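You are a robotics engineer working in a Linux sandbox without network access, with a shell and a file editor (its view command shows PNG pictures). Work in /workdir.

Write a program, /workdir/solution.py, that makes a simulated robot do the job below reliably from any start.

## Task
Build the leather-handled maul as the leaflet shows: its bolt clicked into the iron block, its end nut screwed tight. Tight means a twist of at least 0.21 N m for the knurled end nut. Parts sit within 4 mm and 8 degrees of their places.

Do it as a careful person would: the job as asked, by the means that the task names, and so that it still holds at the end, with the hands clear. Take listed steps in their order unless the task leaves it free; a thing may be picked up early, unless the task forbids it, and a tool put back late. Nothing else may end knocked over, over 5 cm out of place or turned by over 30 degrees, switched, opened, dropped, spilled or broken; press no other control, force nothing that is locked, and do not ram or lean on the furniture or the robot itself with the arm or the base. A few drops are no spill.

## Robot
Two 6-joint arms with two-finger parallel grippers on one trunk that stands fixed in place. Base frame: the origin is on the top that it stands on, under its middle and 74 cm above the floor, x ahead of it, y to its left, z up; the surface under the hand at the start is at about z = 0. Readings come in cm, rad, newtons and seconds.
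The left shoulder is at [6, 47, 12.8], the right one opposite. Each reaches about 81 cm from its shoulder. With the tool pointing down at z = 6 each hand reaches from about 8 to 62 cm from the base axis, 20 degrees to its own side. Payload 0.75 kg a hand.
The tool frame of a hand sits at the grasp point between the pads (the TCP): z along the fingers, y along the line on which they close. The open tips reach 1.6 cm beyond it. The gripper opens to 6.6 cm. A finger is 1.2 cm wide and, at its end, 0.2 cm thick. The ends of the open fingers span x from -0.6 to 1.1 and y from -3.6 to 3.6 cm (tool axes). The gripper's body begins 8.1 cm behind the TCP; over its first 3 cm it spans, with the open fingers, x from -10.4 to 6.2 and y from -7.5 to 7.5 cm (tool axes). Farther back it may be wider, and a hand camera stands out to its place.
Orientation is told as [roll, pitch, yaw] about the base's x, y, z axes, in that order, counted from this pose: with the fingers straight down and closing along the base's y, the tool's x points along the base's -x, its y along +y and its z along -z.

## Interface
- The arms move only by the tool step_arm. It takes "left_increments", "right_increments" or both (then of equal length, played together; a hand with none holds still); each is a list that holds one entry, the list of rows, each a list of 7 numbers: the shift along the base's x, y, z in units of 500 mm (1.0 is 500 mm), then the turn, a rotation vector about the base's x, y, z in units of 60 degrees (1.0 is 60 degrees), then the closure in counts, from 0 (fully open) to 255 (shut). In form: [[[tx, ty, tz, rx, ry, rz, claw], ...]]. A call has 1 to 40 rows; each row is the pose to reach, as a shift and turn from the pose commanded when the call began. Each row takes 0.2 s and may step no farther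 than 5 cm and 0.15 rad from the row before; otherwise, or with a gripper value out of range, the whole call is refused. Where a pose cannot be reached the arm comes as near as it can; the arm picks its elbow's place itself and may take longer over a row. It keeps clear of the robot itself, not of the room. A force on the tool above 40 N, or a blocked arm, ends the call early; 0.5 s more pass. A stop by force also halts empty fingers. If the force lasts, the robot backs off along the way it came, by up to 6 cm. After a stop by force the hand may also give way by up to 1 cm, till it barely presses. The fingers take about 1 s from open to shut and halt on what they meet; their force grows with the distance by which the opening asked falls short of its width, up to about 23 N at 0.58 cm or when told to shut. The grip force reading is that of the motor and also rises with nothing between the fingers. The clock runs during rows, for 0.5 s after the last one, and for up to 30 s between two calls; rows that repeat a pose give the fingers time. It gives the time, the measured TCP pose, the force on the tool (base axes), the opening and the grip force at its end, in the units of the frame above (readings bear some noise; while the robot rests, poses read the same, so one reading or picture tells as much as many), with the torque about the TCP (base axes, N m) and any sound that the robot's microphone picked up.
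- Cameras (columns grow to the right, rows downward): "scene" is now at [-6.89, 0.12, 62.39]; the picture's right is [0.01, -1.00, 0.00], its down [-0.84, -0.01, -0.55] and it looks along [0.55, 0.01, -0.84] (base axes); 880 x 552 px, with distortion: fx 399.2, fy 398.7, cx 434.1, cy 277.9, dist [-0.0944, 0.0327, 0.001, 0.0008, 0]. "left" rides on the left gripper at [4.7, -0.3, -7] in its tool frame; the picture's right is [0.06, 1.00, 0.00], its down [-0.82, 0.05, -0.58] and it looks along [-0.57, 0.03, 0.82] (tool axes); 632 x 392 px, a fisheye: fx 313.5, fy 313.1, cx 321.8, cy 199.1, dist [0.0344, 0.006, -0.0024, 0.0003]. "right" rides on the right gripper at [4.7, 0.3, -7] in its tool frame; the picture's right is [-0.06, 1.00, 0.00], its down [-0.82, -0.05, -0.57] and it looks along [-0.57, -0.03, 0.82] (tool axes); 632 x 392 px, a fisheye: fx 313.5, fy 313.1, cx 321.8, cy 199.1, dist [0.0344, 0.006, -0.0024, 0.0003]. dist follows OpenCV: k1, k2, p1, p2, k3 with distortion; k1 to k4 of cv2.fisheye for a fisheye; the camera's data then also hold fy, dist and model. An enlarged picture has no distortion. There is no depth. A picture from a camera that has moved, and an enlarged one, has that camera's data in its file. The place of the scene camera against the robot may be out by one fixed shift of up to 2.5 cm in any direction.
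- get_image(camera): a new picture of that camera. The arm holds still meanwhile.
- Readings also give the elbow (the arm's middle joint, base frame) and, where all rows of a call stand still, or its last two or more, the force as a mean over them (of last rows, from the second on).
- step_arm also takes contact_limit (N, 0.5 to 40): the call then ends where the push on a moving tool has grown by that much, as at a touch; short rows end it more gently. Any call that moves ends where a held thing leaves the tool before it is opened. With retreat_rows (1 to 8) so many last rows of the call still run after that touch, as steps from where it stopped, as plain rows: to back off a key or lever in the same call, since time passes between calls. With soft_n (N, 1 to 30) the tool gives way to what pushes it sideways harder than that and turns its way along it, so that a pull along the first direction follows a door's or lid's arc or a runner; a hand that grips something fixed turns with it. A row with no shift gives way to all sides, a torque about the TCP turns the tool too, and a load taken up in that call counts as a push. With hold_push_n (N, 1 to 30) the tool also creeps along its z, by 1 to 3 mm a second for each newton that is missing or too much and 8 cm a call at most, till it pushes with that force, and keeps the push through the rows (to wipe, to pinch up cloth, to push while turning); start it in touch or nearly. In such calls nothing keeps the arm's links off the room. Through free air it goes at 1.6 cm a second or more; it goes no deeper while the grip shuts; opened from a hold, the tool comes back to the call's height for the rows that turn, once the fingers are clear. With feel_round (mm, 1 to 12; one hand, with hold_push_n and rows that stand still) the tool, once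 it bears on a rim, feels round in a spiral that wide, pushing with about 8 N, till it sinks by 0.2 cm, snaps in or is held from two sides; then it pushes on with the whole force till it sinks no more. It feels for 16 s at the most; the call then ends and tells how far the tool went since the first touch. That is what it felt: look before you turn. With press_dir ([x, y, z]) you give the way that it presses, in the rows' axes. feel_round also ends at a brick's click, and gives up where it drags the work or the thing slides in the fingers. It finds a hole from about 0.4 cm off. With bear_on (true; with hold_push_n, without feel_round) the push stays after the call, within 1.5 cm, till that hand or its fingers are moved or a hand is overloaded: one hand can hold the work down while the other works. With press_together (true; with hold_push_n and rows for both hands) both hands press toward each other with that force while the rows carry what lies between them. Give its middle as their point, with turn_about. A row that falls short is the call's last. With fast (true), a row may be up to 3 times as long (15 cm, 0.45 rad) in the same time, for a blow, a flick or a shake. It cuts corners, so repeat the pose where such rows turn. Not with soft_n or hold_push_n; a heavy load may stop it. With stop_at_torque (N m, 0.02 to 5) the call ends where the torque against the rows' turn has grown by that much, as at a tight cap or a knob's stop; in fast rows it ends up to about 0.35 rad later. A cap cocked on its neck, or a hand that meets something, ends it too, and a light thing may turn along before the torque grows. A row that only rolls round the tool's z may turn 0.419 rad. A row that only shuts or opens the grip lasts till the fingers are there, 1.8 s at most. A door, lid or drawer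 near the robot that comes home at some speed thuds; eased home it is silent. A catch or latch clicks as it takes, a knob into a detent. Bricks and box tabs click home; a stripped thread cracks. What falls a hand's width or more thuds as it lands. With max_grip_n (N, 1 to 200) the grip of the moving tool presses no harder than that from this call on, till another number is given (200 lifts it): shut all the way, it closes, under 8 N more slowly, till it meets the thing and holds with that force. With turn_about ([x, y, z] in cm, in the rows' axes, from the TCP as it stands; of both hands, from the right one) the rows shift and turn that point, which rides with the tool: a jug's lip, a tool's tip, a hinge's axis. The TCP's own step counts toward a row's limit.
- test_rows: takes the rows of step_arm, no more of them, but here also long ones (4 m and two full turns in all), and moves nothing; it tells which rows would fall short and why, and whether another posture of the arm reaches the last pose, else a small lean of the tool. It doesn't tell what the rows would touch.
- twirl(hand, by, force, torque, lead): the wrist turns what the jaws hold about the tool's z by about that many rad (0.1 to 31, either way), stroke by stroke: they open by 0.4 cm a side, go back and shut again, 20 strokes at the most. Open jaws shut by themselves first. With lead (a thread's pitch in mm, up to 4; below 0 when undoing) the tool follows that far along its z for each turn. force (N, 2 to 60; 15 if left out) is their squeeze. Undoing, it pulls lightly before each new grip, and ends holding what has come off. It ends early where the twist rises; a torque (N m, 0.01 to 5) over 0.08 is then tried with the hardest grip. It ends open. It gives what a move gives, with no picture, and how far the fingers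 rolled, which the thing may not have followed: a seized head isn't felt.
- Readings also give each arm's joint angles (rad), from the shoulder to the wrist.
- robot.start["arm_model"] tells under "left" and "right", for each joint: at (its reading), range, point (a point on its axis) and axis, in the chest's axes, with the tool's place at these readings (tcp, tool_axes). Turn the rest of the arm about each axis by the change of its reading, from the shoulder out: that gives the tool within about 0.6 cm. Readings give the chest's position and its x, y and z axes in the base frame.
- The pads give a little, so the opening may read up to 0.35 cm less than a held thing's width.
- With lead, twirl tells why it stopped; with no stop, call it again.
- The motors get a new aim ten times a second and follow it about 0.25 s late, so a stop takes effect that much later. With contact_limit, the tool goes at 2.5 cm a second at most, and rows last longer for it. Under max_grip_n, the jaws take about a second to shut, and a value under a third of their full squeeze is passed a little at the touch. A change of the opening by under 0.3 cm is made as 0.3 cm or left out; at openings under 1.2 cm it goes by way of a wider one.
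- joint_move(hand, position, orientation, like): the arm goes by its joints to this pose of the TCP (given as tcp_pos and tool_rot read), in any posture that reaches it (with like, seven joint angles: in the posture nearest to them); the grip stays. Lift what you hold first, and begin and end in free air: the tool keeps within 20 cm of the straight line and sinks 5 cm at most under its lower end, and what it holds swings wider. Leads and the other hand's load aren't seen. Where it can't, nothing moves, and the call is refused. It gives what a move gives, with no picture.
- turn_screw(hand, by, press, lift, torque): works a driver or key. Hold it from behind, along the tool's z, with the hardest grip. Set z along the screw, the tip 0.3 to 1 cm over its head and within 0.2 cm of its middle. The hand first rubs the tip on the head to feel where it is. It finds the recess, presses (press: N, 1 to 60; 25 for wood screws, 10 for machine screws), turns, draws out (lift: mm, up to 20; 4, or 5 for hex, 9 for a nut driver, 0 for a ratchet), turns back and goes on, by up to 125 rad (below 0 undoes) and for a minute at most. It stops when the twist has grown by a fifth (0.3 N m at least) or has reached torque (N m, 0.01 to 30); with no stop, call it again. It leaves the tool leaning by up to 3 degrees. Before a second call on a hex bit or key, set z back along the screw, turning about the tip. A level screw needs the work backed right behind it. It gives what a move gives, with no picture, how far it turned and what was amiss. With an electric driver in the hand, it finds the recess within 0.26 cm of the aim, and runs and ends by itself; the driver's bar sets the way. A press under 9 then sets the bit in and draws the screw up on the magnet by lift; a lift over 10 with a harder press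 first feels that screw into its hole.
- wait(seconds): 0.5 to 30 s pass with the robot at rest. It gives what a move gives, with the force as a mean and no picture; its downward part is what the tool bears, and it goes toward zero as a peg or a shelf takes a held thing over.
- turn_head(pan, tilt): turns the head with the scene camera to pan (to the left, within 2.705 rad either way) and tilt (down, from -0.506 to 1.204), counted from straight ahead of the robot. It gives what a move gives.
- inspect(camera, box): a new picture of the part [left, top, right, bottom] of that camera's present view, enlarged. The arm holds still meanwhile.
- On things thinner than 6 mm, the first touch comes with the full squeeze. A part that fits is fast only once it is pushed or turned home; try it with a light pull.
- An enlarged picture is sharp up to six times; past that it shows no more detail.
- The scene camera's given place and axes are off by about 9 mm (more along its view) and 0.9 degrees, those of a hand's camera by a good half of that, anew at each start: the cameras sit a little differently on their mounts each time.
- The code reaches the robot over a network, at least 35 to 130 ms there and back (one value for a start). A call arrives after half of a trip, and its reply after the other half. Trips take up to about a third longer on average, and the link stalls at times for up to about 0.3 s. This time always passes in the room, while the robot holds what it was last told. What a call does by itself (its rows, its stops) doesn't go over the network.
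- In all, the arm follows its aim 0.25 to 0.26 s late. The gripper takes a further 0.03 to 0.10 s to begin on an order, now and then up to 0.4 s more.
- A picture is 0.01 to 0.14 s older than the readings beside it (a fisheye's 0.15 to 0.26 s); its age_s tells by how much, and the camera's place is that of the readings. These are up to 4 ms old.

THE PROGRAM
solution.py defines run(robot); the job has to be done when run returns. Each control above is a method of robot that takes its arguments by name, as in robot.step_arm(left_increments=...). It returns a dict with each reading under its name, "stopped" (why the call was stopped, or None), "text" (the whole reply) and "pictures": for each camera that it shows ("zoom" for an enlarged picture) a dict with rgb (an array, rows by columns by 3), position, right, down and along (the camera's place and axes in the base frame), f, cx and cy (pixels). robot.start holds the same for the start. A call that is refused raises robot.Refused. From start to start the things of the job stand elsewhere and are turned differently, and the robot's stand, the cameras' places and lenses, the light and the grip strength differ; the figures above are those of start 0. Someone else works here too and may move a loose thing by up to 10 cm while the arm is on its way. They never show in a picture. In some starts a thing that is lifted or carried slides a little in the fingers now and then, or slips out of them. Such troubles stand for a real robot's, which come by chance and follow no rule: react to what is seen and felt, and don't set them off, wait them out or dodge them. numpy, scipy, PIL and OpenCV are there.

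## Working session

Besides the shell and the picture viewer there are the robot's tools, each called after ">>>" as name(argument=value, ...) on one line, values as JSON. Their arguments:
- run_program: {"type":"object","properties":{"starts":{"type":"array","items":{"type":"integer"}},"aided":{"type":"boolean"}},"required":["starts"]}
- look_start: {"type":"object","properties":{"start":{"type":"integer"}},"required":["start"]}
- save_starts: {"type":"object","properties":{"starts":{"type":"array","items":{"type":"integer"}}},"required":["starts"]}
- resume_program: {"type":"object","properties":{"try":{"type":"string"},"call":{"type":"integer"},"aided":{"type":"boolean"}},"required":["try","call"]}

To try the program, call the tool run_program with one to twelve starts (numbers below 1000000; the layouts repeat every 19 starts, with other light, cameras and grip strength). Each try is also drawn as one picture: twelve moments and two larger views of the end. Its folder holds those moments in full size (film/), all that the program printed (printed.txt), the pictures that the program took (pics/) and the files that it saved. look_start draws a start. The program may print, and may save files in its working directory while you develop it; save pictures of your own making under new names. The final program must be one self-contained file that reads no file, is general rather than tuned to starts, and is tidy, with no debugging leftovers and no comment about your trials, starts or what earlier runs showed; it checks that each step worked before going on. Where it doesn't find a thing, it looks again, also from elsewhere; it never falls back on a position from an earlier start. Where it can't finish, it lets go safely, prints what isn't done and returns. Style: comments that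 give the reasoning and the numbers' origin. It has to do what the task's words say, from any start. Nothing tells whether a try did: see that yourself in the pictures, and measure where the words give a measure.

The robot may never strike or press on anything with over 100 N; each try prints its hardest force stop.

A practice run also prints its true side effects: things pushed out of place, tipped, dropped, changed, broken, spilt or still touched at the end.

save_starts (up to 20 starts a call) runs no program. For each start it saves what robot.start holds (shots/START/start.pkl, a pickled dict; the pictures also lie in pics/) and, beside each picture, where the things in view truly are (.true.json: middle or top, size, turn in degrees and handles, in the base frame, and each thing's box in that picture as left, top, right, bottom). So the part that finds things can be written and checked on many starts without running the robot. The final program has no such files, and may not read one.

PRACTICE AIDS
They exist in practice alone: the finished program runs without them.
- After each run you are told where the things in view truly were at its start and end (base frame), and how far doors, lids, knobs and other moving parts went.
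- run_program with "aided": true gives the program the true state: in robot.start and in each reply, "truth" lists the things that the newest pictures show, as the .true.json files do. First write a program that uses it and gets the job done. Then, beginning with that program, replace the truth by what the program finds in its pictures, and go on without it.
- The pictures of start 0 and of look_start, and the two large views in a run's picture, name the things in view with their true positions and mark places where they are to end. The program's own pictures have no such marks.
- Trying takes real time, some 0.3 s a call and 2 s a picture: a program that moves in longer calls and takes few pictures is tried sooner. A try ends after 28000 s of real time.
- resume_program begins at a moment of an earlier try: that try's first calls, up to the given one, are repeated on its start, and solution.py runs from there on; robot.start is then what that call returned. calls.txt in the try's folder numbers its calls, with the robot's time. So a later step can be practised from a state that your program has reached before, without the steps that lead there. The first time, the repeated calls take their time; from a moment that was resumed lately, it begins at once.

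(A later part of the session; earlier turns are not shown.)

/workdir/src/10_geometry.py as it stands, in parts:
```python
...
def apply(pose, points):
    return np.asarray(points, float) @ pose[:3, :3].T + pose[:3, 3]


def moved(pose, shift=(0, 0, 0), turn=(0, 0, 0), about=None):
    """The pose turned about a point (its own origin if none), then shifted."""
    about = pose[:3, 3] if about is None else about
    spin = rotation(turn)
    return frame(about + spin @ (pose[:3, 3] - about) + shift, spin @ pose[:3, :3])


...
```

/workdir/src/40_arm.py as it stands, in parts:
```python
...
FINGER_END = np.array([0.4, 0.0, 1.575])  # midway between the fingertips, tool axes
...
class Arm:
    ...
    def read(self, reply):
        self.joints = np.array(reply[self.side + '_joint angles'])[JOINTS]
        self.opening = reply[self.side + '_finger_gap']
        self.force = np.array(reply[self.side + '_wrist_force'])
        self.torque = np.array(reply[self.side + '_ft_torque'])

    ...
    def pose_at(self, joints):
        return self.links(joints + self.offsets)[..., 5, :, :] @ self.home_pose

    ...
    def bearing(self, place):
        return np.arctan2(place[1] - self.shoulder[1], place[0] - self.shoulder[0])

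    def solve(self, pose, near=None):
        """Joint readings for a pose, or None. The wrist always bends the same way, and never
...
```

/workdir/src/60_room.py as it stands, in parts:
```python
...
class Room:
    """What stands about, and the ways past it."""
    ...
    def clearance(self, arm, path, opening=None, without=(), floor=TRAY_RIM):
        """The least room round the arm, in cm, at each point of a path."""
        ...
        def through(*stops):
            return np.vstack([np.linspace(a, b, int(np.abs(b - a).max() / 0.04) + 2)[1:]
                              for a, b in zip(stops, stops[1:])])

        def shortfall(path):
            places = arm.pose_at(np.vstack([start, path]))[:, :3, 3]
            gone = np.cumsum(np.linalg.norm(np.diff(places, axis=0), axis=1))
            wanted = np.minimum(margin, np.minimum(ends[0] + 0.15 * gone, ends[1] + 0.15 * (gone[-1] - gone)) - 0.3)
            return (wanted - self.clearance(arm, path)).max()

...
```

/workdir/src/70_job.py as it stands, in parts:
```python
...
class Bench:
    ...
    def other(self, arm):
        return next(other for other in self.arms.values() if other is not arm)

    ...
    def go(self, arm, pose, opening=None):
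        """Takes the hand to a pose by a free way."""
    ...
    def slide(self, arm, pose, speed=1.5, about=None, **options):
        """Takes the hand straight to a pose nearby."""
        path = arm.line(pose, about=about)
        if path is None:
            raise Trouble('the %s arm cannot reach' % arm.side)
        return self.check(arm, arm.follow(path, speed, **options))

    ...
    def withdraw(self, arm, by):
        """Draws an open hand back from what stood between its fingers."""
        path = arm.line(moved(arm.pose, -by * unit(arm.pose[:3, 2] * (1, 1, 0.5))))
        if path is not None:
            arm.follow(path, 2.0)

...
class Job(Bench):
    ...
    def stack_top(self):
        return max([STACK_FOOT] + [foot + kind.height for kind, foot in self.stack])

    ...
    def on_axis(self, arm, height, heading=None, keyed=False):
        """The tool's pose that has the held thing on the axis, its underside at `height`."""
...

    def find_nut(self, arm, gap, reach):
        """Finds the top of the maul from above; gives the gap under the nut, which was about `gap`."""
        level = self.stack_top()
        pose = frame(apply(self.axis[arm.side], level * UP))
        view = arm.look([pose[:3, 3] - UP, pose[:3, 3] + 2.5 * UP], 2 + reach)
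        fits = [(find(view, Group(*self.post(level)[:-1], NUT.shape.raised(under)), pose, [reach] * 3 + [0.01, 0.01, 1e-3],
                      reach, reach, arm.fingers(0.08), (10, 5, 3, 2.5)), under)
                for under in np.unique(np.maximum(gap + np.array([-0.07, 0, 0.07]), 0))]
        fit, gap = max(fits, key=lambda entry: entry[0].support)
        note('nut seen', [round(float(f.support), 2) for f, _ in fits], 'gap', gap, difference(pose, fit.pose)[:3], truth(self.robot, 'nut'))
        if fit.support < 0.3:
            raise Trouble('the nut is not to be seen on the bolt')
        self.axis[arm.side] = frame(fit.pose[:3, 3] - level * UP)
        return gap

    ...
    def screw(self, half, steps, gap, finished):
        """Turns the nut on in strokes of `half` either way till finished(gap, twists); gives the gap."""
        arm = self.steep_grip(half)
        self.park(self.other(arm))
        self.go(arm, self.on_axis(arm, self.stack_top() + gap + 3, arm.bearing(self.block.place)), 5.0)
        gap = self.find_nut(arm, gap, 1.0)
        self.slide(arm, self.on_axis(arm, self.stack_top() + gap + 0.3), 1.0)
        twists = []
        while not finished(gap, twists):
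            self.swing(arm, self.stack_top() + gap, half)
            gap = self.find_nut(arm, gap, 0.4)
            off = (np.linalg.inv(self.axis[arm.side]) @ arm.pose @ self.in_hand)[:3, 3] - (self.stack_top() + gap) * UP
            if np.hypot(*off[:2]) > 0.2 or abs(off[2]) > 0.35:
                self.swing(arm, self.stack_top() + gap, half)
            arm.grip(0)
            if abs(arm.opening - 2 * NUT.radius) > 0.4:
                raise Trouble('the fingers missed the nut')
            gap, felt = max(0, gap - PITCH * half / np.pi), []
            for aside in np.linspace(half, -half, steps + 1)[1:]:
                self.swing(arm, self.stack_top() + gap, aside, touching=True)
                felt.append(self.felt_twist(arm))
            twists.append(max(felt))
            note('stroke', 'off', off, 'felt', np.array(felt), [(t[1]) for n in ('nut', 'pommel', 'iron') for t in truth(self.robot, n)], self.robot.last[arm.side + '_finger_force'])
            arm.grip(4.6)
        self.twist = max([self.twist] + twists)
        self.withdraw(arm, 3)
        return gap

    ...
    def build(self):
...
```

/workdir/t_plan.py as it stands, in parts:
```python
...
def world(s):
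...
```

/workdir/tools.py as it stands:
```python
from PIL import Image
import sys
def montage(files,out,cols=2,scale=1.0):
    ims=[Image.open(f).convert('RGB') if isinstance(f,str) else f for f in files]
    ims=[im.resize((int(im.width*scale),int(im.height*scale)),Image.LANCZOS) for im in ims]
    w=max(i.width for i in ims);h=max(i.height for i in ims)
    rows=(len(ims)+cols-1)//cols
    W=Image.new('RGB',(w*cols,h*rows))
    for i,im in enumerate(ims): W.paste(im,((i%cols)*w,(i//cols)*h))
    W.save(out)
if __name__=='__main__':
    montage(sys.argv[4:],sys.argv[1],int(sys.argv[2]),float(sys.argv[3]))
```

```bash
cd /workdir && cat src/10_geometry.py src/20_shapes.py src/30_vision.py
```

```text
import cv2
import numpy as np
from scipy.spatial import ConvexHull
from scipy.spatial.transform import Rotation

# ------------------------------------------------------------------ geometry
# Lengths are in cm, angles in rad; a pose is a 4 x 4 matrix.

UP = np.array([0.0, 0.0, 1.0])
FINGERS_DOWN = np.diag([-1.0, 1.0, -1.0])  # tool axes at roll = pitch = yaw = 0


def unit(v):
    return np.asarray(v, float) / np.linalg.norm(v, axis=-1, keepdims=True)


def rotation(vector):
    return cv2.Rodrigues(np.array(vector, float))[0]


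def rotation_vector(matrix):
    return Rotation.from_matrix(matrix).as_rotvec()


def wrap(angle, period=2 * np.pi):
    return (angle + period / 2) % period - period / 2


def frame(place=(0, 0, 0), axes=np.eye(3)):
    u, _, vt = np.linalg.svd(axes)  # readings are rounded: make the axes square
    pose = np.eye(4)
    pose[:3, :3], pose[:3, 3] = u @ vt, place
    return pose


def apply(pose, points):
    return np.asarray(points, float) @ pose[:3, :3].T + pose[:3, 3]


def moved(pose, shift=(0, 0, 0), turn=(0, 0, 0), about=None):
    """The pose turned about a point (its own origin if none), then shifted."""
    about = pose[:3, 3] if about is None else about
    spin = rotation(turn)
    return frame(about + spin @ (pose[:3, 3] - about) + shift, spin @ pose[:3, :3])


def difference(start, end):
    """The shift and the turn, six numbers, that take one pose to another."""
    return np.r_[end[:3, 3] - start[:3, 3], rotation_vector(end[:3, :3] @ start[:3, :3].T)]


def hand_axes(heading, tilt):
    """Jaws level; the fingers lean by `tilt` from straight down toward `heading`."""
    return rotation(heading * UP) @ rotation([0, -tilt, 0]) @ FINGERS_DOWN


def yaw_of(pose):
    return np.arctan2(pose[1, 0] - pose[0, 1], pose[0, 0] + pose[1, 1])


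def heading_of(pose):
    """Of a hand with its jaws level."""
    return np.arctan2(-pose[0, 1], pose[1, 1])


def lean_of(pose):
    return np.arccos(np.clip(pose[2, 2], -1, 1))


def hidden_by(solids, eye, points):
    """Which points lie in or behind any of the convex solids (corner points, margin)."""
    hidden = np.zeros(len(points), bool)
    for corners, margin in solids:
        planes = ConvexHull(corners).equations
        at_eye = planes[:, :3] @ eye + planes[:, 3] - margin
        slope = (points - eye) @ planes[:, :3].T
        crossing = -at_eye / np.where(np.abs(slope) < 1e-9, 1e-9, slope)
        enter = np.where(slope < 0, crossing, 0).max(1)
        leave = np.where(slope >= 0, crossing, 1).min(1)
        hidden |= np.maximum(enter, 0) < np.minimum(leave, 1)
    return hidden


def apply_each(poses, point):
    return poses[..., :3, :3] @ point + poses[..., :3, 3]


# -------------------------------------------------------------------- shapes
# A shape gives its visible edges, as points and tangents in its own frame,
# for an eye in that frame and a spacing of the points.


class Turned:
    """A turned shape about z; the profile (r, z) runs anticlockwise round its section."""

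    def __init__(self, profile, grooves=()):
        self.profile = np.array(profile, float)
        self.grooves = grooves
        self.radius = self.profile[:, 0].max()
        self.bottom, self.height = self.profile[:, 1].min(), self.profile[:, 1].max()

    def raised(self, by):
        return Turned(self.profile + (0, by), np.add(self.grooves, by))

    def corners(self):
        around = np.linspace(0, 2 * np.pi, 20, endpoint=False)
        return np.array([(r * np.cos(a), r * np.sin(a), z) for r, z in self.profile for a in around])

    def edges(self, eye, step):
        sides = np.diff(self.profile, axis=0)
        normals = unit(np.c_[sides[:, 1], -sides[:, 0]])
        distance, bearing = np.hypot(eye[0], eye[1]), np.arctan2(eye[1], eye[0])
        circles = [(self.radius, z, [(1, 0)]) for z in self.grooves]
        for k in range(1, len(self.profile) - 1):
            r, z = self.profile[k]
            upper = z > (self.bottom + self.height) / 2
            in_bore = normals[k - 1:k + 1, 0].min() < -0.1
            if not in_bore or (eye[2] > self.height if upper else eye[2] < self.bottom):
                circles.append((r, z, normals[k - 1:k + 1]))
        points, tangents = [np.empty((0, 3))], [np.empty((0, 3))]
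        for r, z, faces in circles:  # a circle shows where one of its two faces does
            count = max(16, int(2 * np.pi * r / step))
            a = (np.arange(count) + 0.5) * 2 * np.pi / count
            a = a[np.any([out * (distance * np.cos(a) - r) + up * (eye[2] - z) > 0
                          for out, up in faces], axis=0)] + bearing
            points.append(np.c_[r * np.cos(a), r * np.sin(a), np.full(len(a), z)])
            tangents.append(np.c_[-np.sin(a), np.cos(a), 0 * a])
        for (r, z), side, (out, up) in zip(self.profile, sides, normals):  # flanks, where the sight grazes
            count = int(np.hypot(*side) / step)
            grazing = (r - up * (eye[2] - z) / max(out, 1e-6)) / max(distance, 1e-6)
            if out > 0.3 and count >= 2 and abs(grazing) < 1:
                along = (r, z) + np.outer((np.arange(count) + 0.5) / count, side)
                for a in bearing + np.arccos(grazing) * np.array([1, -1]):
                    section = np.array([[np.cos(a), np.sin(a), 0], UP])
                    points.append(along @ section)
                    tangents.append(np.tile(unit(side) @ section, (count, 1)))
        return np.vstack(points), np.vstack(tangents)


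class Lines:
    """Straight edges that always show."""

    def __init__(self, segments):
        self.segments = np.array(segments, float)

    def edges(self, eye, step):
        points, tangents = [], []
        for a, b in self.segments:
            count = max(2, int(np.linalg.norm(b - a) / step))
            points.append(a + np.outer((np.arange(count) + 1) / (count + 1), b - a))
            tangents.append(np.tile(unit(b - a), (count, 1)))
        return np.vstack(points), np.vstack(tangents)


class Prism:
    """A hexagonal prism that stands on z = 0, with a corner on x."""

    def __init__(self, flats, height):
        self.foot, self.height = hexagon(flats, 0).segments, height

    def corners(self):
        return np.vstack([self.foot[:, 0], self.foot[:, 0] + self.height * UP])

    def edges(self, eye, step):
        middles, rise = self.foot.mean(1), self.height * UP
        facing = ((eye - middles) * middles).sum(1) > 0
        upright = [(a, a + rise) for a in self.foot[facing | np.roll(facing, 1), 0]]
        rims = [*self.foot[facing | (eye[2] < 0)], *self.foot[facing | (eye[2] > self.height)] + rise]
        return Lines(upright + rims).edges(eye, step)


class Group:
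    """Shapes in one frame; a solid one hides the edges of those listed before it."""

    def __init__(self, *shapes):
        self.shapes = shapes

    def edges(self, eye, step):
        points, tangents = np.empty((0, 3)), np.empty((0, 3))
        for shape in self.shapes:
            if not isinstance(shape, Lines):
                shown = ~hidden_by([(shape.corners(), -0.01)], eye, points)
                points, tangents = points[shown], tangents[shown]
            new = shape.edges(eye, step)
            points, tangents = np.vstack([points, new[0]]), np.vstack([tangents, new[1]])
        return points, tangents


def bored(outside, bore=0.53, grooves=()):
    """A turned part with a through hole, whose mouths are chamfered by 0.6 mm."""
    top = outside[-1][1]
    return Turned([(bore, 0.07), (bore, 0.06), (bore + 0.06, 0), *outside,
                   (bore + 0.06, top), (bore, top - 0.06), (bore, top - 0.07)], grooves)


def tube(radius, height, chamfer, **options):
    return bored([(radius - chamfer, 0), (radius, chamfer),
                  (radius, height - chamfer), (radius - chamfer, height)], **options)


def hexagon(flats, z):
    """A hexagon with a corner on x."""
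    corners = [(flats / 3 ** 0.5 * np.cos(a), flats / 3 ** 0.5 * np.sin(a), z)
               for a in np.arange(7) * np.pi / 3]
    return Lines(list(zip(corners, corners[1:])))


# -------------------------------------------------------------------- vision


def camera_pose(picture):
    return frame(picture['position'], np.array([picture['right'], picture['down'], picture['along']]).T)


class View:
    """A picture with its lens, taken from `pose` (the pose it came with, if none)."""

    def __init__(self, picture, pose=None):
        self.rgb = np.asarray(picture['rgb'])
        self.focal = np.array([picture['f'], picture.get('fy', picture['f'])])
        self.centre = np.array([picture['cx'], picture['cy']])
        self.lens = picture.get('model')
        self.distortion = np.array(picture.get('dist', []), float)
        self.pose = camera_pose(picture) if pose is None else pose
        self.smoothed = {}

    @property
    def eye(self):
        return self.pose[:3, 3]

    def project(self, points):
        local = (np.asarray(points, float) - self.eye) @ self.pose[:3, :3]
        if self.lens == 'fisheye':
            off_axis = np.maximum(np.hypot(local[..., 0], local[..., 1]), 1e-9)
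            angle = np.arctan2(off_axis, local[..., 2])
            bent = angle * np.polyval([*self.distortion[::-1], 1], angle ** 2)
            flat = local[..., :2] * (bent / off_axis)[..., None]
        else:
            flat = local[..., :2] / np.maximum(local[..., 2:], 1e-3)
            if len(self.distortion):
                k1, k2, p1, p2, k3 = self.distortion
                x, y = flat[..., 0], flat[..., 1]
                r2 = np.minimum(x * x + y * y, 4.0)  # the polynomial holds only within the picture
                gain = np.polyval([k3, k2, k1, 1], r2)
                flat = np.stack([x * gain + 2 * p1 * x * y + p2 * (r2 + 2 * x * x),
                                 y * gain + 2 * p2 * x * y + p1 * (r2 + 2 * y * y)], -1)
        return flat * self.focal + self.centre

    def inside(self, pixels, margin=3):
        size = np.array(self.rgb.shape[1::-1])
        return ((pixels > margin) & (pixels < size - 1 - margin)).all(-1)

    def smooth(self, blur):
        """The blurred logarithm of the picture: an edge is as strong in shade as in light."""
        if blur not in self.smoothed:
            self.smoothed[blur] = cv2.GaussianBlur(np.log(self.rgb.astype(np.float32) + 25), (0, 0), blur)
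        return self.smoothed[blur]


def sample(image, pixels):
    """The image at an array of pixel places (rows, columns, 2)."""
    return cv2.remap(image, np.asarray(pixels, np.float32), None, cv2.INTER_LINEAR,
                     borderMode=cv2.BORDER_REPLICATE)


EDGE_STEP = 0.12  # a step in log brightness that counts as half an edge; well above the grain


class Outline:
    """The edges of a shape as a view should show them, a point every few pixels."""

    def __init__(self, view, shape, pose, spacing, solids=()):
        eye = apply(np.linalg.inv(pose), view.eye)
        points, tangents = shape.edges(eye, spacing * np.linalg.norm(eye) / view.focal[0])
        points, tangents = apply(pose, points), tangents @ pose[:3, :3].T
        shown = view.inside(view.project(points)) & ~hidden_by(solids, view.eye, points)
        self.view, self.points = view, points[shown]
        self.pixels = view.project(self.points)
        self.along = unit(view.project(self.points + 1e-3 * tangents[shown]) - self.pixels + 1e-12)
        self.across = self.along[:, ::-1] * (1, -1)

    def sensitivity(self, about):
        """Pixels that each point moves across its edge for a shift and a turn of the shape."""
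        shift = np.stack([((self.view.project(self.points + 1e-3 * axis) - self.pixels) * self.across).sum(1)
                          for axis in np.eye(3)], 1) / 1e-3
        return np.c_[shift, np.cross(self.points - about, shift)]

    def edges_near(self, reach):
        """Offsets (pixels) and strengths (0 to 1) of the picture's edges across each point."""
        blur = 1.0 if reach < 6 else 1.5
        half = int(np.ceil(2 * reach / blur)) + 2
        offsets = np.arange(-half, half + 1) * blur / 2
        line = self.pixels[:, None] + offsets[:, None] * self.across[:, None]
        values = sum(sample(self.view.smooth(blur), line + k * blur * self.along[:, None])
                     for k in (-1.5, 0, 1.5)) / 3
        slope = 2.5 * np.linalg.norm(values[:, 2:] - values[:, :-2], axis=2)  # 2.5: a step's peak = its height
        before, here, after = slope[:, :-2], slope[:, 1:-1], slope[:, 2:]
        vertex = np.clip(0.5 * (before - after) / np.minimum(before - 2 * here + after, -1e-9), -0.5, 0.5)
        peak = (here > before) & (here >= after)
        return offsets[2:-2] + vertex * blur / 2, peak * here ** 2 / (here ** 2 + EDGE_STEP ** 2)


def edge_tensor(view, blur):
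    """Squares and product of the picture's slopes along its rows and columns."""
    gx, gy = (cv2.Sobel(view.smooth(blur), cv2.CV_32F, *order, scale=2.5 * blur / 8) for order in ((1, 0), (0, 1)))
    return np.dstack([(gx * gx).sum(2), (gx * gy).sum(2), (gy * gy).sum(2)])


def agreement(tensor, across):
    """0 to 1: how clearly there is an edge, and one that runs the expected way."""
    right = (tensor[..., 0] * across[..., 0] ** 2 + 2 * tensor[..., 1] * across[..., 0] * across[..., 1]
             + tensor[..., 2] * across[..., 1] ** 2)
    wrong = tensor[..., 0] + tensor[..., 2] - right
    return right / (right + 6 * wrong + EDGE_STEP ** 2)


def search(view, shape, pose, reach, depth=0.0, solids=(), count=3):
    """The few best matches for the pose, shifted by up to `reach` across the sight and `depth` along it."""
    outline = Outline(view, shape, pose, 9, solids)
    if len(outline.points) < 8:
        return [pose]
    sight = outline.points.mean(0) - view.eye
    distance = np.linalg.norm(sight)
    right = unit(np.cross(view.pose[:3, 1], sight))
    plane = np.array([right, np.cross(sight, right) / distance])
    pixel = distance / view.focal[0]
    blur = max(2.0, round(reach / pixel / 30, 1))  # a wide search goes in coarser steps
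    steps = np.arange(-reach, reach + 1e-6, 0.9 * blur * pixel)
    grid = np.stack(np.meshgrid(steps, steps), -1).reshape(-1, 2)
    grid = grid[np.hypot(*grid.T) <= reach] @ plane
    spread = np.sqrt(outline.pixels.var(0).sum())
    layers = min(10, int(depth / distance * spread / blur))  # from one to the next the outline grows by the blur
    tensor, thin = edge_tensor(view, blur), slice(None, None, len(outline.points) // 100 + 1)
    shifts, scores = [], []
    for farther in np.arange(-layers, layers + 1) * depth / max(layers, 1):
        shifts.append(grid + (grid + sight) * farther / distance)
        pixels = view.project(outline.points[thin] + shifts[-1][:, None])
        scores.append((agreement(sample(tensor, pixels), outline.across[thin]) * view.inside(pixels)).mean(1))
    shifts, scores, across = np.vstack(shifts), np.concatenate(scores), np.tile(grid, (len(scores), 1))
    poses, best = [], scores.max()
    while len(poses) < count and scores.max() > 0.6 * best:
        poses.append(moved(pose, shifts[scores.argmax()]))
        scores[np.linalg.norm(across - across[scores.argmax()], axis=1) < 3 * blur * pixel] = -1
    return poses or [pose]


class Fit:
    """The pose at which a shape's edges lie on the picture's.

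    `slack` is how far the given pose may be out (a shift and a turn: six
    numbers, or a covariance). `support` is the share of the edges that the
    picture bears out, `covariance` what remains uncertain.
    """

    def __init__(self, view, shape, pose, slack, solids=(), reaches=(8, 4, 2.5)):
        prior = np.linalg.inv(np.diag(np.square(slack)) if np.ndim(slack) == 1 else slack)
        self.pose, self.support, self.covariance = pose, 0.0, np.linalg.inv(prior)
        for reach in reaches:
            outline = Outline(view, shape, self.pose, 4, solids)
            if len(outline.points) < 8:
                self.support = 0.0
                return
            offsets, strengths = outline.edges_near(reach)
            sensitivity = outline.sensitivity(self.pose[:3, 3])
            pull, step = prior @ difference(self.pose, pose), np.zeros(6)
            for width in np.repeat([reach / 2.5, reach / 3.5], 4):
                # Each point leans on the edges near it; one with none near counts for nothing.
                weights = strengths * np.exp(-0.5 * ((offsets - (sensitivity @ step)[:, None]) / width) ** 2)
                total = weights.sum(1)
                target = (weights * offsets).sum(1) / (total + 1e-9)
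                weighted = sensitivity.T * total / (total + 0.25) / (6 * width ** 2)  # 6: neighbours err together
                information = weighted @ sensitivity + prior
                step = np.linalg.solve(information, weighted @ target + pull)
            left = offsets - (sensitivity @ step)[:, None]
            self.support = (strengths * np.exp(-0.5 * (left / max(width, 1.0)) ** 2)).max(1).mean()
            self.pose, self.covariance = moved(self.pose, step[:3], step[3:]), np.linalg.inv(information)


def find(view, shape, pose, slack, reach, depth=0.0, solids=(), reaches=(8, 4, 2.5)):
    """The best fit from a search round the pose."""
    return max((Fit(view, shape, start, slack, solids, reaches)
                for start in search(view, shape, pose, reach, depth, solids)), key=lambda fit: fit.support)
```

```bash
cd /workdir && cat src/55_survey.py src/60_room.py src/90_dev.py xa.py build.py nn.sh t_plan.py
```

```text
# -------------------------------------------------------------------- survey


def on_level(view, pixel, height):
    """Where the sight through a pixel of an enlarged picture meets a height."""
    sight = view.pose[:3, :3] @ np.r_[(np.asarray(pixel, float) - view.centre) / view.focal, 1]
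    return view.eye + sight * (height - view.eye[2]) / sight[2]


def colour_round(view, pose, radius, height):
    """The median colour on a circle about the pose's axis."""
    around = np.linspace(0, 2 * np.pi, 40, endpoint=False)
    circle = apply(pose, np.c_[radius * np.cos(around), radius * np.sin(around), 0 * around + height])
    return np.median(sample(view.rgb, view.project(circle)[None])[0], axis=0) + 1.0


def ground_of(view, kind, pose):
    """The height of what a part stands on and the brightness that a tray would have there."""
    red, green, blue = colour_round(view, pose, max(kind.radius, 1.4) + 0.8, 0)
    wood = kind is BLOCK or red / blue > 1.4  # the wood is twice as red as blue, and 1.6 times as bright as a tray
    return (0.0, green / 1.6) if wood else (TRAY_FLOOR, green)


def colour_error(view, kind, pose):
    """How far the part's top is from its kind's colour; 1 is what light and cameras can do."""
    red, green, blue = colour_round(view, pose, *kind.face)
    seen = red / green, green / blue, green / ground_of(view, kind, pose)[1]
    return np.linalg.norm(np.log(np.divide(seen, kind.colour)) / (0.16, 0.25, 0.5))


def likely_places(view, maps, shape, count):
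    """Places on the table where the picture's edges suit the shape's outline, the best first."""
    rows, columns = view.rgb.shape[:2]
    scores, tile, pad = np.zeros((rows, columns), np.float32), 110, (maps.shape[1] - rows) // 2
    for top, left in np.mgrid[:rows:tile, :columns:tile].reshape(2, -1).T:  # within a tile the outline hardly changes
        middle = np.array([left, top]) + tile // 2
        outline = Outline(view, shape, frame(on_level(view, middle, TRAY_FLOOR)), 6)
        area = scores[top:top + tile, left:left + tile]
        ways = np.round(np.arctan2(*outline.across.T[::-1]) / np.pi * len(maps)).astype(int) % len(maps)
        corners = np.clip(np.round(outline.pixels - middle), -pad, pad).astype(int) + (left + pad, top + pad)
        for way, (x, y) in zip(ways, corners):
            area += maps[way, y:y + area.shape[0], x:x + area.shape[1]] / len(ways)
    places = []
    while len(places) < count and scores.max() > 0.25:
        pixel = [int(v) for v in np.unravel_index(scores.argmax(), scores.shape)[::-1]]
        places.append(on_level(view, pixel, TRAY_FLOOR))
        cv2.circle(scores, pixel, 20, 0, -1)
    return places


def things_in(view):
    """What looks like a standing part in an enlarged view from the head: (score, thing), the best first."""
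    tensor, found = edge_tensor(view, 1.7), []
    maps = np.array([np.pad(agreement(tensor, np.array([np.cos(a), np.sin(a)])), 160)
                     for a in np.arange(12) * np.pi / 12], np.float32)
    kinds = list(dict.fromkeys(KINDS))
    for shape in dict.fromkeys(kind.shape for kind in kinds):
        alike = [kind for kind in kinds if kind.shape is shape]
        for place in likely_places(view, maps, shape, 3 + 3 * len(alike)):
            fit = Fit(view, shape, frame(place), [1.5] * 3 + [0.01, 0.01, 1e-3],
                      reaches=(12, 8, 4, 2.5) if alike[0] is BLOCK else (4, 3, 2.5))
            error, kind = min(((colour_error(view, kind, fit.pose), kind) for kind in alike), key=lambda e: e[0])
            floor = ground_of(view, kind, fit.pose)[0]
            # How far off it is by its size, over how far by the table: the head's height is out by up to 5 %.
            scale = (view.eye[2] - fit.pose[2, 3]) / (view.eye[2] - floor)
            score = fit.support - 0.05 * error ** 2 - 0.05 * ((scale - 0.99) / 0.04) ** 2
            if score > 0.5 and view.inside(view.project(Thing(kind, fit.pose).points()), -25).all():
                found.append((score, scale, kind, on_level(view, view.project(fit.pose[:3, 3]), floor)))
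    found.sort(key=lambda entry: -entry[0])
    nearer = (1 - np.median([entry[1] for entry in found[:5]] + [1.0])) * np.array([1, 1, 0])
    return [(score, Thing(kind, frame(place + nearer * (view.eye - place)))) for score, _, kind, place in found]


# ------------------------------------------------------- calibration and paths


class Calibration:
    """Finds the joints' offsets and the cameras' turn from looks at standing parts.

    Every part stands upright at a known height, and the block stays in one
    place; the offsets are those with which all looks agree on that.
    """

    def __init__(self, arms):
        self.arms = list(arms.values())
        self.looks = []
        self.turns = np.zeros((2, 3))  # of each camera about the fingertips, which fixed its place

    def add(self, arm, fit, height, block=False):
        seen = np.linalg.inv(arm.pose @ arm.mount) @ fit.pose
        # 1 mm and 0.3 degrees: what constant offsets leave unexplained.
        noise = fit.covariance[:5, :5] + np.diag([0.1, 0.1, 0.1, 0.005, 0.005]) ** 2
        self.looks.append((self.arms.index(arm), arm.joints, seen, noise, height, block))
        for _ in range(3):
            self.improve()
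        fit.pose = arm.pose @ arm.mount @ seen

    def forget_landmark(self):
        self.looks = [(*look[:-1], False) for look in self.looks]

    def improve(self):
        """One Gauss-Newton step for 2 x 6 offsets, 2 x 3 camera turns and the block's x and y."""
        spread = np.r_[np.full(12, 0.04), np.full(6, 0.008), 100, 100]
        information = np.diag(spread ** -2.0)
        gradient = -information @ np.r_[self.arms[0].offsets, self.arms[1].offsets, self.turns.ravel(), 0, 0]
        poses = [self.arms[i].pose_at(joints) @ self.arms[i].mount @ seen for i, joints, seen, *_ in self.looks]
        blocks = [pose[:2, 3] for pose, look in zip(poses, self.looks) if look[-1]]
        middle = np.median(blocks, 0) if blocks else np.zeros(2)
        for pose, (i, joints, _, noise, height, block) in zip(poses, self.looks):
            arm, tool = self.arms[i], self.arms[i].pose_at(joints)
            error = np.r_[pose[:3, 3] - (*middle, height), np.cross(UP, pose[:3, 2])[:2]]
            jacobian = np.zeros((5, 20))
            jacobian[:, 6 * i:6 * i + 6] = arm.jacobian(joints, pose[:3, 3])[:5]
            lever = np.cross(tool[:3, :3].T, pose[:3, 3] - apply(tool, FINGER_END)).T
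            jacobian[:, 12 + 3 * i:15 + 3 * i] = np.vstack([lever, tool[:2, :3]])
            jacobian[:2, 18:] = -np.eye(2)
            rows = slice(0 if block else 2, 5)
            weight = np.linalg.inv(noise[rows, rows])
            weight /= 1 + error[rows] @ weight @ error[rows] / 25  # a look that is far out counts less
            information += jacobian[rows].T @ weight @ jacobian[rows]
            gradient -= jacobian[rows].T @ weight @ error[rows]
        step = np.linalg.solve(information, gradient)
        for i, arm in enumerate(self.arms):
            turn = step[12 + 3 * i:15 + 3 * i]
            arm.offsets = arm.offsets + step[6 * i:6 * i + 6]
            arm.mount = moved(arm.mount, turn=turn, about=FINGER_END)
            self.turns[i] += turn


class Room:
    """What stands about, and the ways past it."""

    def __init__(self, arms):
        self.arms = arms
        self.things = []
        self.random = np.random.default_rng(0)

    def pillars(self, without=()):
        """Upright cylinders (x, y, radius, top): the things, the head's pole and the arms' feet."""
        pillars = [(*thing.place[:2], thing.kind.radius, thing.place[2] + thing.kind.height)
                   for thing in self.things if thing not in without]
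        for arm in self.arms.values():
            pillars += [(*arm.shoulder[:2], 10.5, 3), (*arm.shoulder[:2], 6.5, 16)]
        return np.array(pillars + [(0, 0, 4, 70)])

    def clearance(self, arm, path, opening=None, without=(), floor=TRAY_RIM):
        """The least room round the arm, in cm, at each point of a path."""
        centres, radii = arm.balls(path, opening)
        pillars = self.pillars(without)
        beside = np.linalg.norm(centres[:, :, None, :2] - pillars[:, :2], axis=3) - pillars[:, 2]
        above = centres[:, :, None, 2] - pillars[:, 3]
        room = np.hypot(np.maximum(beside, 0), np.maximum(above, 0)) + np.minimum(np.maximum(beside, above), 0)
        room = np.minimum(room.min(2), centres[..., 2] - floor)
        if self.things:
            # The leaflet stands behind the farthest thing and leans back from it.
            edge = max(thing.place[0] + thing.kind.radius for thing in self.things) + 2.5
            room = np.minimum(room, edge + 0.3 * centres[..., 2] - centres[..., 0])
        for other in self.arms.values():
            if other is not arm:
                others, sizes = other.balls(other.joints)
                others, sizes = others[0, sizes > 0], sizes[sizes > 0]
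                room = np.minimum(room, (np.linalg.norm(centres[:, :, None] - others, axis=3) - sizes).min(2))
        elbows = apply_each(arm.links(np.atleast_2d(path) + arm.offsets)[:, 1], arm.points[2])
        upper_arm = arm.shoulder + np.linspace(0.15, 0.75, 4)[:, None] * (elbows - arm.shoulder)[:, None]
        own = np.linalg.norm(centres[:, 6:, None] - upper_arm[:, None], axis=3).min(2) - 4.5
        room[:, 6:] = np.minimum(room[:, 6:], own)
        return (room - radii).min(1)

    def allows(self, arm, pose, margin):
        joints = arm.solve(pose)
        return joints is not None and self.clearance(arm, joints)[0] > margin

    def route(self, arm, goal, margin=3.0):
        """A path of joint readings to `goal` that keeps the margin, but for where it starts and ends."""
        start = arm.joints
        ends = self.clearance(arm, np.array([start, goal]))

        def through(*stops):
            return np.vstack([np.linspace(a, b, int(np.abs(b - a).max() / 0.04) + 2)[1:]
                              for a, b in zip(stops, stops[1:])])

        def shortfall(path):
            places = arm.pose_at(np.vstack([start, path]))[:, :3, 3]
            gone = np.cumsum(np.linalg.norm(np.diff(places, axis=0), axis=1))
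            wanted = np.minimum(margin, np.minimum(ends[0] + 0.15 * gone, ends[1] + 0.15 * (gone[-1] - gone)) - 0.3)
            return (wanted - self.clearance(arm, path)).max()

        def raised(joints, by):
            higher = arm.solve(moved(arm.pose_at(joints), by * UP), joints)
            return joints if higher is None or np.abs(higher - joints).max() > 2 else higher

        heights = arm.pose_at(np.array([start, goal]))[:, 2, 3]
        plans = [(start, goal)] + [(start, raised(start, max(0, top - heights[0])),
                                    raised(goal, max(0, top - heights[1])), goal) for top in (12, 18, 24, 30, 35)]
        for size in np.linspace(0.15, 0.7, 60):  # failing those, by way of a posture picked at random
            _, up, down, _ = plans[self.random.integers(1, 6)]
            via = np.clip((up + down) / 2 + self.random.normal(0, size, 6), *arm.limits)
            via[4] = max(via[4], 0.3)
            plans.append((start, up, via, down, goal))
        for plan in plans:
            path = through(*plan)
            if shortfall(path) <= 0:
                return np.vstack([start, path])
        return self.route(arm, goal, margin / 2) if margin > 1 else None


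import pickle, os, time, base64, zlib
np.set_printoptions(precision=2, suppress=True, linewidth=200)
LOG = []; CALLS = [0]; T0 = time.time()
def note(*a):
    a = [np.round(x, 2) if isinstance(x, (float, np.ndarray)) else x for x in a]
    with open('notes.txt', 'a') as f: print('[%d]' % CALLS[0], *a, file=f)
class Recorder:
    def __init__(s, robot): s.r = robot; s.start = robot.start; s.Refused = robot.Refused; s.last = robot.start; s.truth = robot.start.get('truth')
    def __getattr__(s, name):
        def call(**kw):
            r = getattr(s.r, name)(**kw); CALLS[0] += 1
            if r.get('truth'): s.truth = r['truth']
            for p in r.get('pictures', {}).values(): p['call'] = CALLS[0]
            if 'left_tcp_pos' in r: s.last = r
            if r.get('stopped'): note('STOPPED', r['stopped'])
            for k in r:
                if 'sound' in k or 'heard' in k: note('SOUND', k, r[k])
            LOG.append(dict(call=CALLS[0], name=name, kw=kw, r={k: v for k, v in r.items() if k != 'pictures'}))
            return r
        return call
_view_init = View.__init__
def _vi(s, picture, pose=None):
    _view_init(s, picture, pose); s.call = picture.get('call', 0)
View.__init__ = _vi
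_find = find
def find(view, shape, pose, *a, **k):
    t = time.process_time(); f = _find(view, shape, pose, *a, **k)
    LOG.append(dict(call=view.call, name='find', cam=view.pose.copy(), args=pickle_shapes((shape, pose, a, k)), pose=f.pose.copy(), support=f.support, cov=f.covariance))
    d = difference(pose, f.pose)
    note('  find', view.call, 'sup', f.support, 'd', d[:3], np.degrees(d[3:]).round(1), 't', time.process_time() - t)
    return f
def pickle_shapes(o):
    if isinstance(o, (list, tuple)): return type(o)(pickle_shapes(x) for x in o)
    if isinstance(o, dict): return {k: pickle_shapes(x) for k, x in o.items()}
    if type(o).__name__ in ('Turned', 'Lines', 'Group', 'Prism'): return {'__cls__': type(o).__name__, **pickle_shapes(o.__dict__)}
    return o
class _P(pickle.Pickler):
    def persistent_id(s, o):
        if isinstance(o, Recorder): return 'robot'
        if isinstance(o, Kind): return 'kind:' + o.name
        if isinstance(o, type) and o.__name__ in globals() and globals()[o.__name__] is o and o.__module__ == Job.__module__: return 'cls:' + o.__name__
    def reducer_override(s, o):
        if type(o).__module__ == Job.__module__ and not isinstance(o, type) and hasattr(o, '__dict__'):
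            d = dict(o.__dict__)
            if isinstance(o, View): d['smoothed'] = {}; d['rgb'] = np.zeros(d['rgb'].shape, np.uint8)
            import copyreg
            return copyreg._reconstructor, (type(o), object, None), d
        return NotImplemented
def checkpoint(job, name):
    import io
    b = io.BytesIO(); _P(b, 4).dump(job)
    with open('ck_%s_%d.txt' % (name, CALLS[0]), 'w') as f: f.write(base64.b64encode(zlib.compress(b.getvalue())).decode())
    note('CHECKPOINT', name, 'robot t', job.robot.last['time'], 'real', time.time() - T0)
def restore(robot, text, calls):
    import io
    class U(pickle.Unpickler):
        def persistent_load(s, i):
            if i == 'robot': return robot
            if i[:4] == 'cls:': return globals()[i[4:]]
            return next(v for v in globals().values() if isinstance(v, Kind) and v.name == i[5:])
    CALLS[0] = calls
    return U(io.BytesIO(zlib.decompress(base64.b64decode(text)))).load()
def truth_things(robot, noise=0.8):
    T = robot.truth; T = T['things'] if isinstance(T, dict) else T; rng = np.random.default_rng(0); sh = rng.normal(0, noise, 2); out = []
    names = {'iron': BLOCK, 'nylon': NYLON, 'plate': PLATE, 'ferrule': FERRULE, 'core': CORE, 'tan ': TAN, 'black': BLACK, 'red ': RED, 'pommel': POMMEL, 'bolt': BOLT, 'nut': NUT}
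    for t in T:
        for n, k in names.items():
            if n in t['name']: out.append(Thing(k, frame([*(np.array(t['centre'][:2]) + sh), t['foot_top_z'][0]])))
    return out
def truth(robot, name, near=None):
    T = robot.truth or []; T = T['things'] if isinstance(T, dict) else T
    if name == 'head': name = 'nylon'
    return [(t['centre'], t['yaw'], t['tilt'], t['foot_top_z'][0]) for t in T if name in t['name'] and (near is None or np.hypot(*(t['centre'] - near)[:2]) < 3)]
def run(robot):
    robot = Recorder(robot)
    try: experiment(robot)
    except Exception:
        import traceback; note(traceback.format_exc()); print(traceback.format_exc()[-80:])
    finally:
        note('END real', time.time() - T0, 'robot', robot.last['time'])
        pickle.dump(LOG, open('log.pkl', 'wb'))
def experiment(robot):
    job = restore(robot, *CK) if 'CK' in globals() else Job(robot)
    job.build()
import sys,glob,os
src=''.join(open(f).read() for f in sorted(glob.glob('src/[0-8]*.py')))
if len(sys.argv)>1:
    src+=open('src/90_dev.py').read()+open(sys.argv[1]).read()
    if len(sys.argv)>2:
        f=glob.glob(sys.argv[2])[-1]; n=int(f[:-4].split('_')[-1]); src+='\nCK=(%r,%d)\n'%(open(f).read(),n); print('resume call',n,f)
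open('solution.py','w').write(src.rstrip()+'\n'); compile(src,'solution.py','exec')
#!/bin/bash
grep -v -E '  find|moved' runs/$1*/notes.txt | sed 's/np.True_/1/g; s/np.False_/0/g; s/^runs.//; s/.notes.txt//' | cut -c1-${2:-200}
from lib import *
import lib
names = {'iron': BLOCK, 'nylon': NYLON, 'plate': PLATE, 'ferrule': FERRULE, 'core': CORE, 'tan ': TAN, 'black': BLACK, 'red ': RED, 'pommel': POMMEL, 'bolt': BOLT, 'nut': NUT}
OUT=[]
def _note(*a):
    if a[0] in('TROUBLE','steep'): OUT.append(' '.join(map(str,a)))
    if a[0]=='took': OUT.append('%s:%d'%(a[1][:3],round(a[2][1])))
    if a[0]=='lowered' and a[1]>.3: OUT.append('drop%.1f'%a[1])
lib.note=_note; lib.truth=lambda *a: []
def world(s):
    r=Fake(); r.start=pickle.load(open(f'shots/{s}/start.pkl','rb')); job=Job(r); r.last=r.start
    T=json.load(open(f'shots/{s}/pics/000_scene.true.json'))['things']
    things=[Thing(k,frame([*t['centre'][:2],t['foot_top_z'][0]],rotation(np.radians(t['yaw'])*UP))) for t in T for n,k in names.items() if n in t['name']]
    def survey():
        for a in job.arms.values(): job.park(a)
        if job.block is None: job.room.things=things; job.block=next(t for t in things if t.kind is BLOCK)
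    job.survey=survey; job.rows=0
    for a in job.arms.values():
        def follow(path,*x,a=a,opening=None,push=0,**k):
            a.joints=path[-1]
            if opening: a.opening=opening
            if push>15: a.heard.append('snap')
            job.rows+=1
            return {'stopped':None}
        def grip(o,a=a): a.opening=o or 2*(job.to_do+[NUT])[0].radius
        a.follow=follow; a.grip=grip; a.anchored=a.mounted=True; a.find_mount=lambda p:None
    def see(arm,th,reach,landmark=False):
        if th.kind is BLOCK: OUT.append(arm.side[0])
        v=View(r.start['pictures']['left']); return v
    job.see=see; job.find_in_hand=lambda *a:None; job.over_seat=lambda *a:0
    job.sight=lambda arm,held,fixed,level,reach: np.linalg.inv(job.axis[arm.side]@frame(level*UP))@arm.pose@job.in_hand
    job.find_nut=lambda arm,gap,reach: max(0,gap-.2); job.felt_twist=lambda arm:.2 if job.gap0 else 0; job.gap0=True
    return job
if __name__=='__main__':
  for s in map(int,sys.argv[1:]):
    job=world(s); t=time.time(); OUT.clear()
    try: job.build()
    except Trouble as e: OUT.append('FAILED')
    print(s,' '.join(OUT),'%.0fs'%(time.time()-t),flush=True)
```

```bash
cd /workdir && python3 - <<'EOF'
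import re
p='src/70_job.py'; s=open(p).read()
s=s.replace('''    def find_nut(self, arm, gap, reach):''','''    def over_nut(self, arm, gap):
        """A pose with the fingertips clear over the nut; the hand leans more if it has to, to get that high."""
        pose = self.on_axis(arm, self.stack_top() + gap + 3, arm.bearing(self.block.place))
        poses = [moved(pose, turn=-more * pose[:3, 1], about=apply(pose, FINGER_END)) for more in (0, 0.1, 0.2, 0.35)]
        return next((pose for pose in poses if arm.solve(pose) is not None), poses[-1])

    def find_nut(self, arm, gap, reach):''')
s=s.replace("self.go(arm, self.on_axis(arm, self.stack_top() + gap + 3, arm.bearing(self.block.place)), 5.0)","self.go(arm, self.over_nut(arm, gap), 5.0)")
s=s.replace("""        self.withdraw(arm, 3)
        return gap""","""        self.slide(arm, self.over_nut(arm, gap), about=apply(arm.pose, FINGER_END))
        return gap""")
open(p,'w').write(s)
EOF
nproc; (for s in 1 8 10 11 13 14 16 17 18 3; do python3 t_plan.py $s & done; wait) 2>&1 | cut -c1-260
```

```text
2
11 l l l l l r r r r r bol:55 end:47 drop5.9 cor:55 nyl:55 end:47 fer:45 tan:45 bla:45 red:45 bla:45 tan:45 pom:45 end:45 steep right 0.0 steep right 0.0 30s
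16 l l l l l r r r r r bol:55 end:47 drop5.9 cor:55 nyl:55 end:47 fer:45 tan:45 bla:45 red:45 bla:45 tan:45 pom:45 end:45 steep right 0.0 steep right 0.0 30s
18 l l l l l r r r r r bol:55 end:47 drop5.9 cor:55 nyl:55 end:47 fer:45 tan:45 bla:45 red:45 bla:45 tan:45 pom:45 end:45 steep right 8.0 steep right 4.0 30s
8 r r r r r l l l l l bol:55 end:47 drop5.9 cor:55 nyl:55 end:47 fer:45 tan:45 bla:45 red:45 bla:45 tan:45 pom:45 end:45 steep left 4.0 steep left 4.0 30s
14 l l l l l r r r r r bol:55 end:47 drop5.9 cor:55 nyl:55 end:47 fer:45 tan:45 bla:45 red:45 bla:45 tan:45 pom:45 end:45 steep right 0.0 steep right 0.0 31s
1 l l l l l r r r r r bol:55 end:47 drop5.9 cor:55 nyl:55 end:47 fer:45 tan:45 bla:45 red:45 bla:45 tan:45 pom:45 end:45 steep right 4.0 steep right 4.0 31s
3 r r r r r l l l l l bol:55 end:47 drop5.9 cor:55 nyl:55 end:47 fer:45 tan:45 bla:45 red:45 bla:45 tan:45 pom:45 end:45 steep left 0.0 steep left 0.0 31s
10 r r r r r l l l l l bol:55 end:47 drop5.9 cor:55 nyl:55 end:47 fer:45 tan:45 bla:45 red:45 bla:45 tan:45 pom:45 end:45 steep left 20.0 steep left 12.000000000000002 31s
17 r r r r r l l l l l bol:55 end:47 drop5.9 cor:55 nyl:55 end:47 fer:45 tan:45 bla:45 red:45 bla:45 tan:45 pom:45 end:45 steep left 0.0 steep left 0.0 31s
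Trouble: no free way for the left arm.
13 l l l l l r r r r r bol:55 TROUBLE no free way for the left arm end:47 drop5.9 cor:55 nyl:55 end:47 fer:45 tan:45 bla:45 red:45 bla:45 tan:45 pom:45 end:45 steep right 0.0 steep right 0.0 34s
```

```bash
cd /workdir && cat lib.py ov.py && python3 -c "
import pickle
s=pickle.load(open('shots/0/start.pkl','rb')); print(s['arm_model']['left']['range'])"
```

```text
import pickle,time,glob,json,sys
from PIL import Image
import tools
exec(compile(''.join(open(f).read() for f in sorted(glob.glob('/workdir/src/[1-8]*.py'))),'solution_src','exec'))
np.set_printoptions(precision=2,suppress=True,linewidth=200)
def draw(view,shape,pose,img=None,col=(0,255,0),solids=(),spacing=5):
    img=view.rgb.copy() if img is None else img
    for p in Outline(view,shape,pose,spacing,solids).pixels:
        x,y=int(round(p[0])),int(round(p[1])); img[y,x]=col; img[y,x+1]=col; img[y+1,x]=col
    return img
def show(ims,cols=2,scale=1,out='tmp/a.png'):
    tools.montage([Image.fromarray(i) if isinstance(i,np.ndarray) else i for i in ims],out,cols,scale)
def loadpic(f):
    j=json.load(open(f[:-4]+'.json')); j['rgb']=np.array(Image.open(f).convert('RGB')); return j
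class Fake: pass
def unshape(o):
    if isinstance(o,(list,tuple)): return type(o)(unshape(x) for x in o)
    if isinstance(o,dict) and '__cls__' in o:
        x=object.__new__(globals()[o['__cls__']]); x.__dict__.update({k:unshape(v) for k,v in o.items() if k!='__cls__'}); return x
    if isinstance(o,dict): return {k:unshape(v) for k,v in o.items()}
    return o
class Run:
    def __init__(s,name):
        s.dir=sorted(glob.glob(f'/workdir/runs/{name}*'))[0]; s.log=pickle.load(open(s.dir+'/log.pkl','rb'))
        calls=[e['call'] for e in s.log if e['name'] in('get_image','inspect')]
        files=sorted(glob.glob(s.dir+'/pics/*.png'),key=lambda f:int(f.split('/')[-1].split('_')[0]))
        s.files=dict(zip(calls,files[len(files)-len(calls):]))
    def finds(s,call): return [e for e in s.log if e['name']=='find' and e['call']==call]
    def view(s,call):
        f=s.finds(call); return View(loadpic(s.files[call]),f[0]['cam'] if f else None)
    def overlay(s,call,gamma=.75,prior=False):
        v=s.view(call); img=(255*(v.rgb/255.)**gamma).astype(np.uint8)
        for e,c in zip(s.finds(call),[(0,255,0),(0,255,255),(255,0,255),(255,255,0)]*5):
            shape,pose,a,k=unshape(e['args']); solids=k.get('solids',a[3] if len(a)>3 else ())
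            if prior: draw(v,shape,pose,img,(255,0,0),solids,9)
            draw(v,shape,e['pose'],img,c,solids,7)
        return img
import io,base64,zlib
def load_job(f):
    class U(pickle.Unpickler):
        def persistent_load(s, i):
            if i == 'robot': return None
            if i[:4] == 'cls:': return globals()[i[4:]]
            return next(v for v in globals().values() if isinstance(v, Kind) and v.name == i[5:])
    return U(io.BytesIO(zlib.decompress(base64.b64decode(open(f).read())))).load()
def note(*a): pass
def checkpoint(*a): pass
from lib import *
r=Run(sys.argv[1]); cols=int(sys.argv[2]); sc=float(sys.argv[3])
show([r.overlay(int(c)) for c in sys.argv[4:]],cols,sc)
[[-3.05433, 3.05433], [-1.81514, 1.22173], [0.0, 0.0], [0.03491, 3.10669], [-3.05433, 3.05433], [-1.8326, 2.19911], [-3.05433, 3.05433]]
```

```bash
cd /workdir && cat > tmp/d13.py <<'EOF'
import sys; sys.path.insert(0,'/workdir')
from t_plan import *
job=world(13)
orig=Room.route
def route(self,arm,goal,margin=3.0):
    r=orig(self,arm,goal,margin)
    if r is None and margin==3.0:
        import traceback; print([f.name for f in traceback.extract_stack()])
        print(arm.side,arm.joints,goal,arm.pose[:3,3],arm.pose_at(goal)[:3,3],self.clearance(arm,np.array([arm.joints,goal])))
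        print([(t.kind.name,t.place) for t in self.things]); print(job.other(arm).pose[:3,3])
        raise SystemExit
    return r
Room.route=route
job.build()
EOF
python3 tmp/d13.py
```

```text
['<module>', 'build', 'persist', 'fit_next', 'fetch', 'take', 'go', 'route']
left [ 1.53  0.56  1.57 -1.16  0.99  1.89] [ 0.14 -0.21  2.67  1.02  1.03 -2.33] [23.26 -4.64  7.72] [21.65 30.08  6.37] [-0.04  2.94]
[('iron block', array([27.9, -6.2,  0. ])), ('nylon head', array([30.1, 11. ,  0.4])), ('end plate', array([20.8, 25.5,  0.4])), ('end plate', array([20.8, 17.5,  0.4])), ('ferrule', array([20.8, 10. ,  0.4])), ('core weight', array([30.3, 18. ,  0.4])), ('tan ring', array([ 29.8, -21.5,   0.4])), ('black ring', array([ 21.3, -21.5,   0.4])), ('black ring', array([ 29.8, -35.5,   0.4])), ('red ring', array([ 29.8, -28.5,   0.4])), ('tan ring', array([ 21.3, -28.5,   0.4])), ('pommel', array([ 21.3, -36. ,   0.4])), ('end nut', array([ 25.8, -42. ,   0.4])), ('bolt', array([27.9, -6.2,  2.2]))]
[ 22.22 -20.28  19.72]
```

```bash
cd /workdir && python3 - <<'EOF'
p='src/60_room.py'; s=open(p).read()
s=s.replace("""    def route(self, arm, goal, margin=3.0):
        \"\"\"A path of joint readings to `goal` that keeps the margin, but for where it starts and ends.\"\"\"""","""    def route(self, arm, goal):
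        \"\"\"A path of joint readings to `goal`: with 3 cm of room if there is one, and never tighter than its ends.\"\"\"""")
s=s.replace("        def shortfall(path):","        def shortfall(path, margin):")
s=s.replace("""        for plan in plans:
            path = through(*plan)
            if shortfall(path) <= 0:
                return np.vstack([start, path])
        return self.route(arm, goal, margin / 2) if margin > 1 else None
""","""        for margin in (3.0, 1.5, min(0.7, ends.min() - 0.3)):
            for plan in plans:
                path = through(*plan)
                if shortfall(path, margin) <= 0:
                    return np.vstack([start, path])
        return None
""")
open(p,'w').write(s)
EOF
python3 t_plan.py 13; python3 build.py xa.py
```

```text
13 l l l l l r r r r r bol:55 end:47 drop5.9 cor:55 nyl:55 end:47 fer:45 tan:45 bla:45 red:45 bla:45 tan:45 pom:45 end:45 steep right 0.0 steep right 0.0 7s
```

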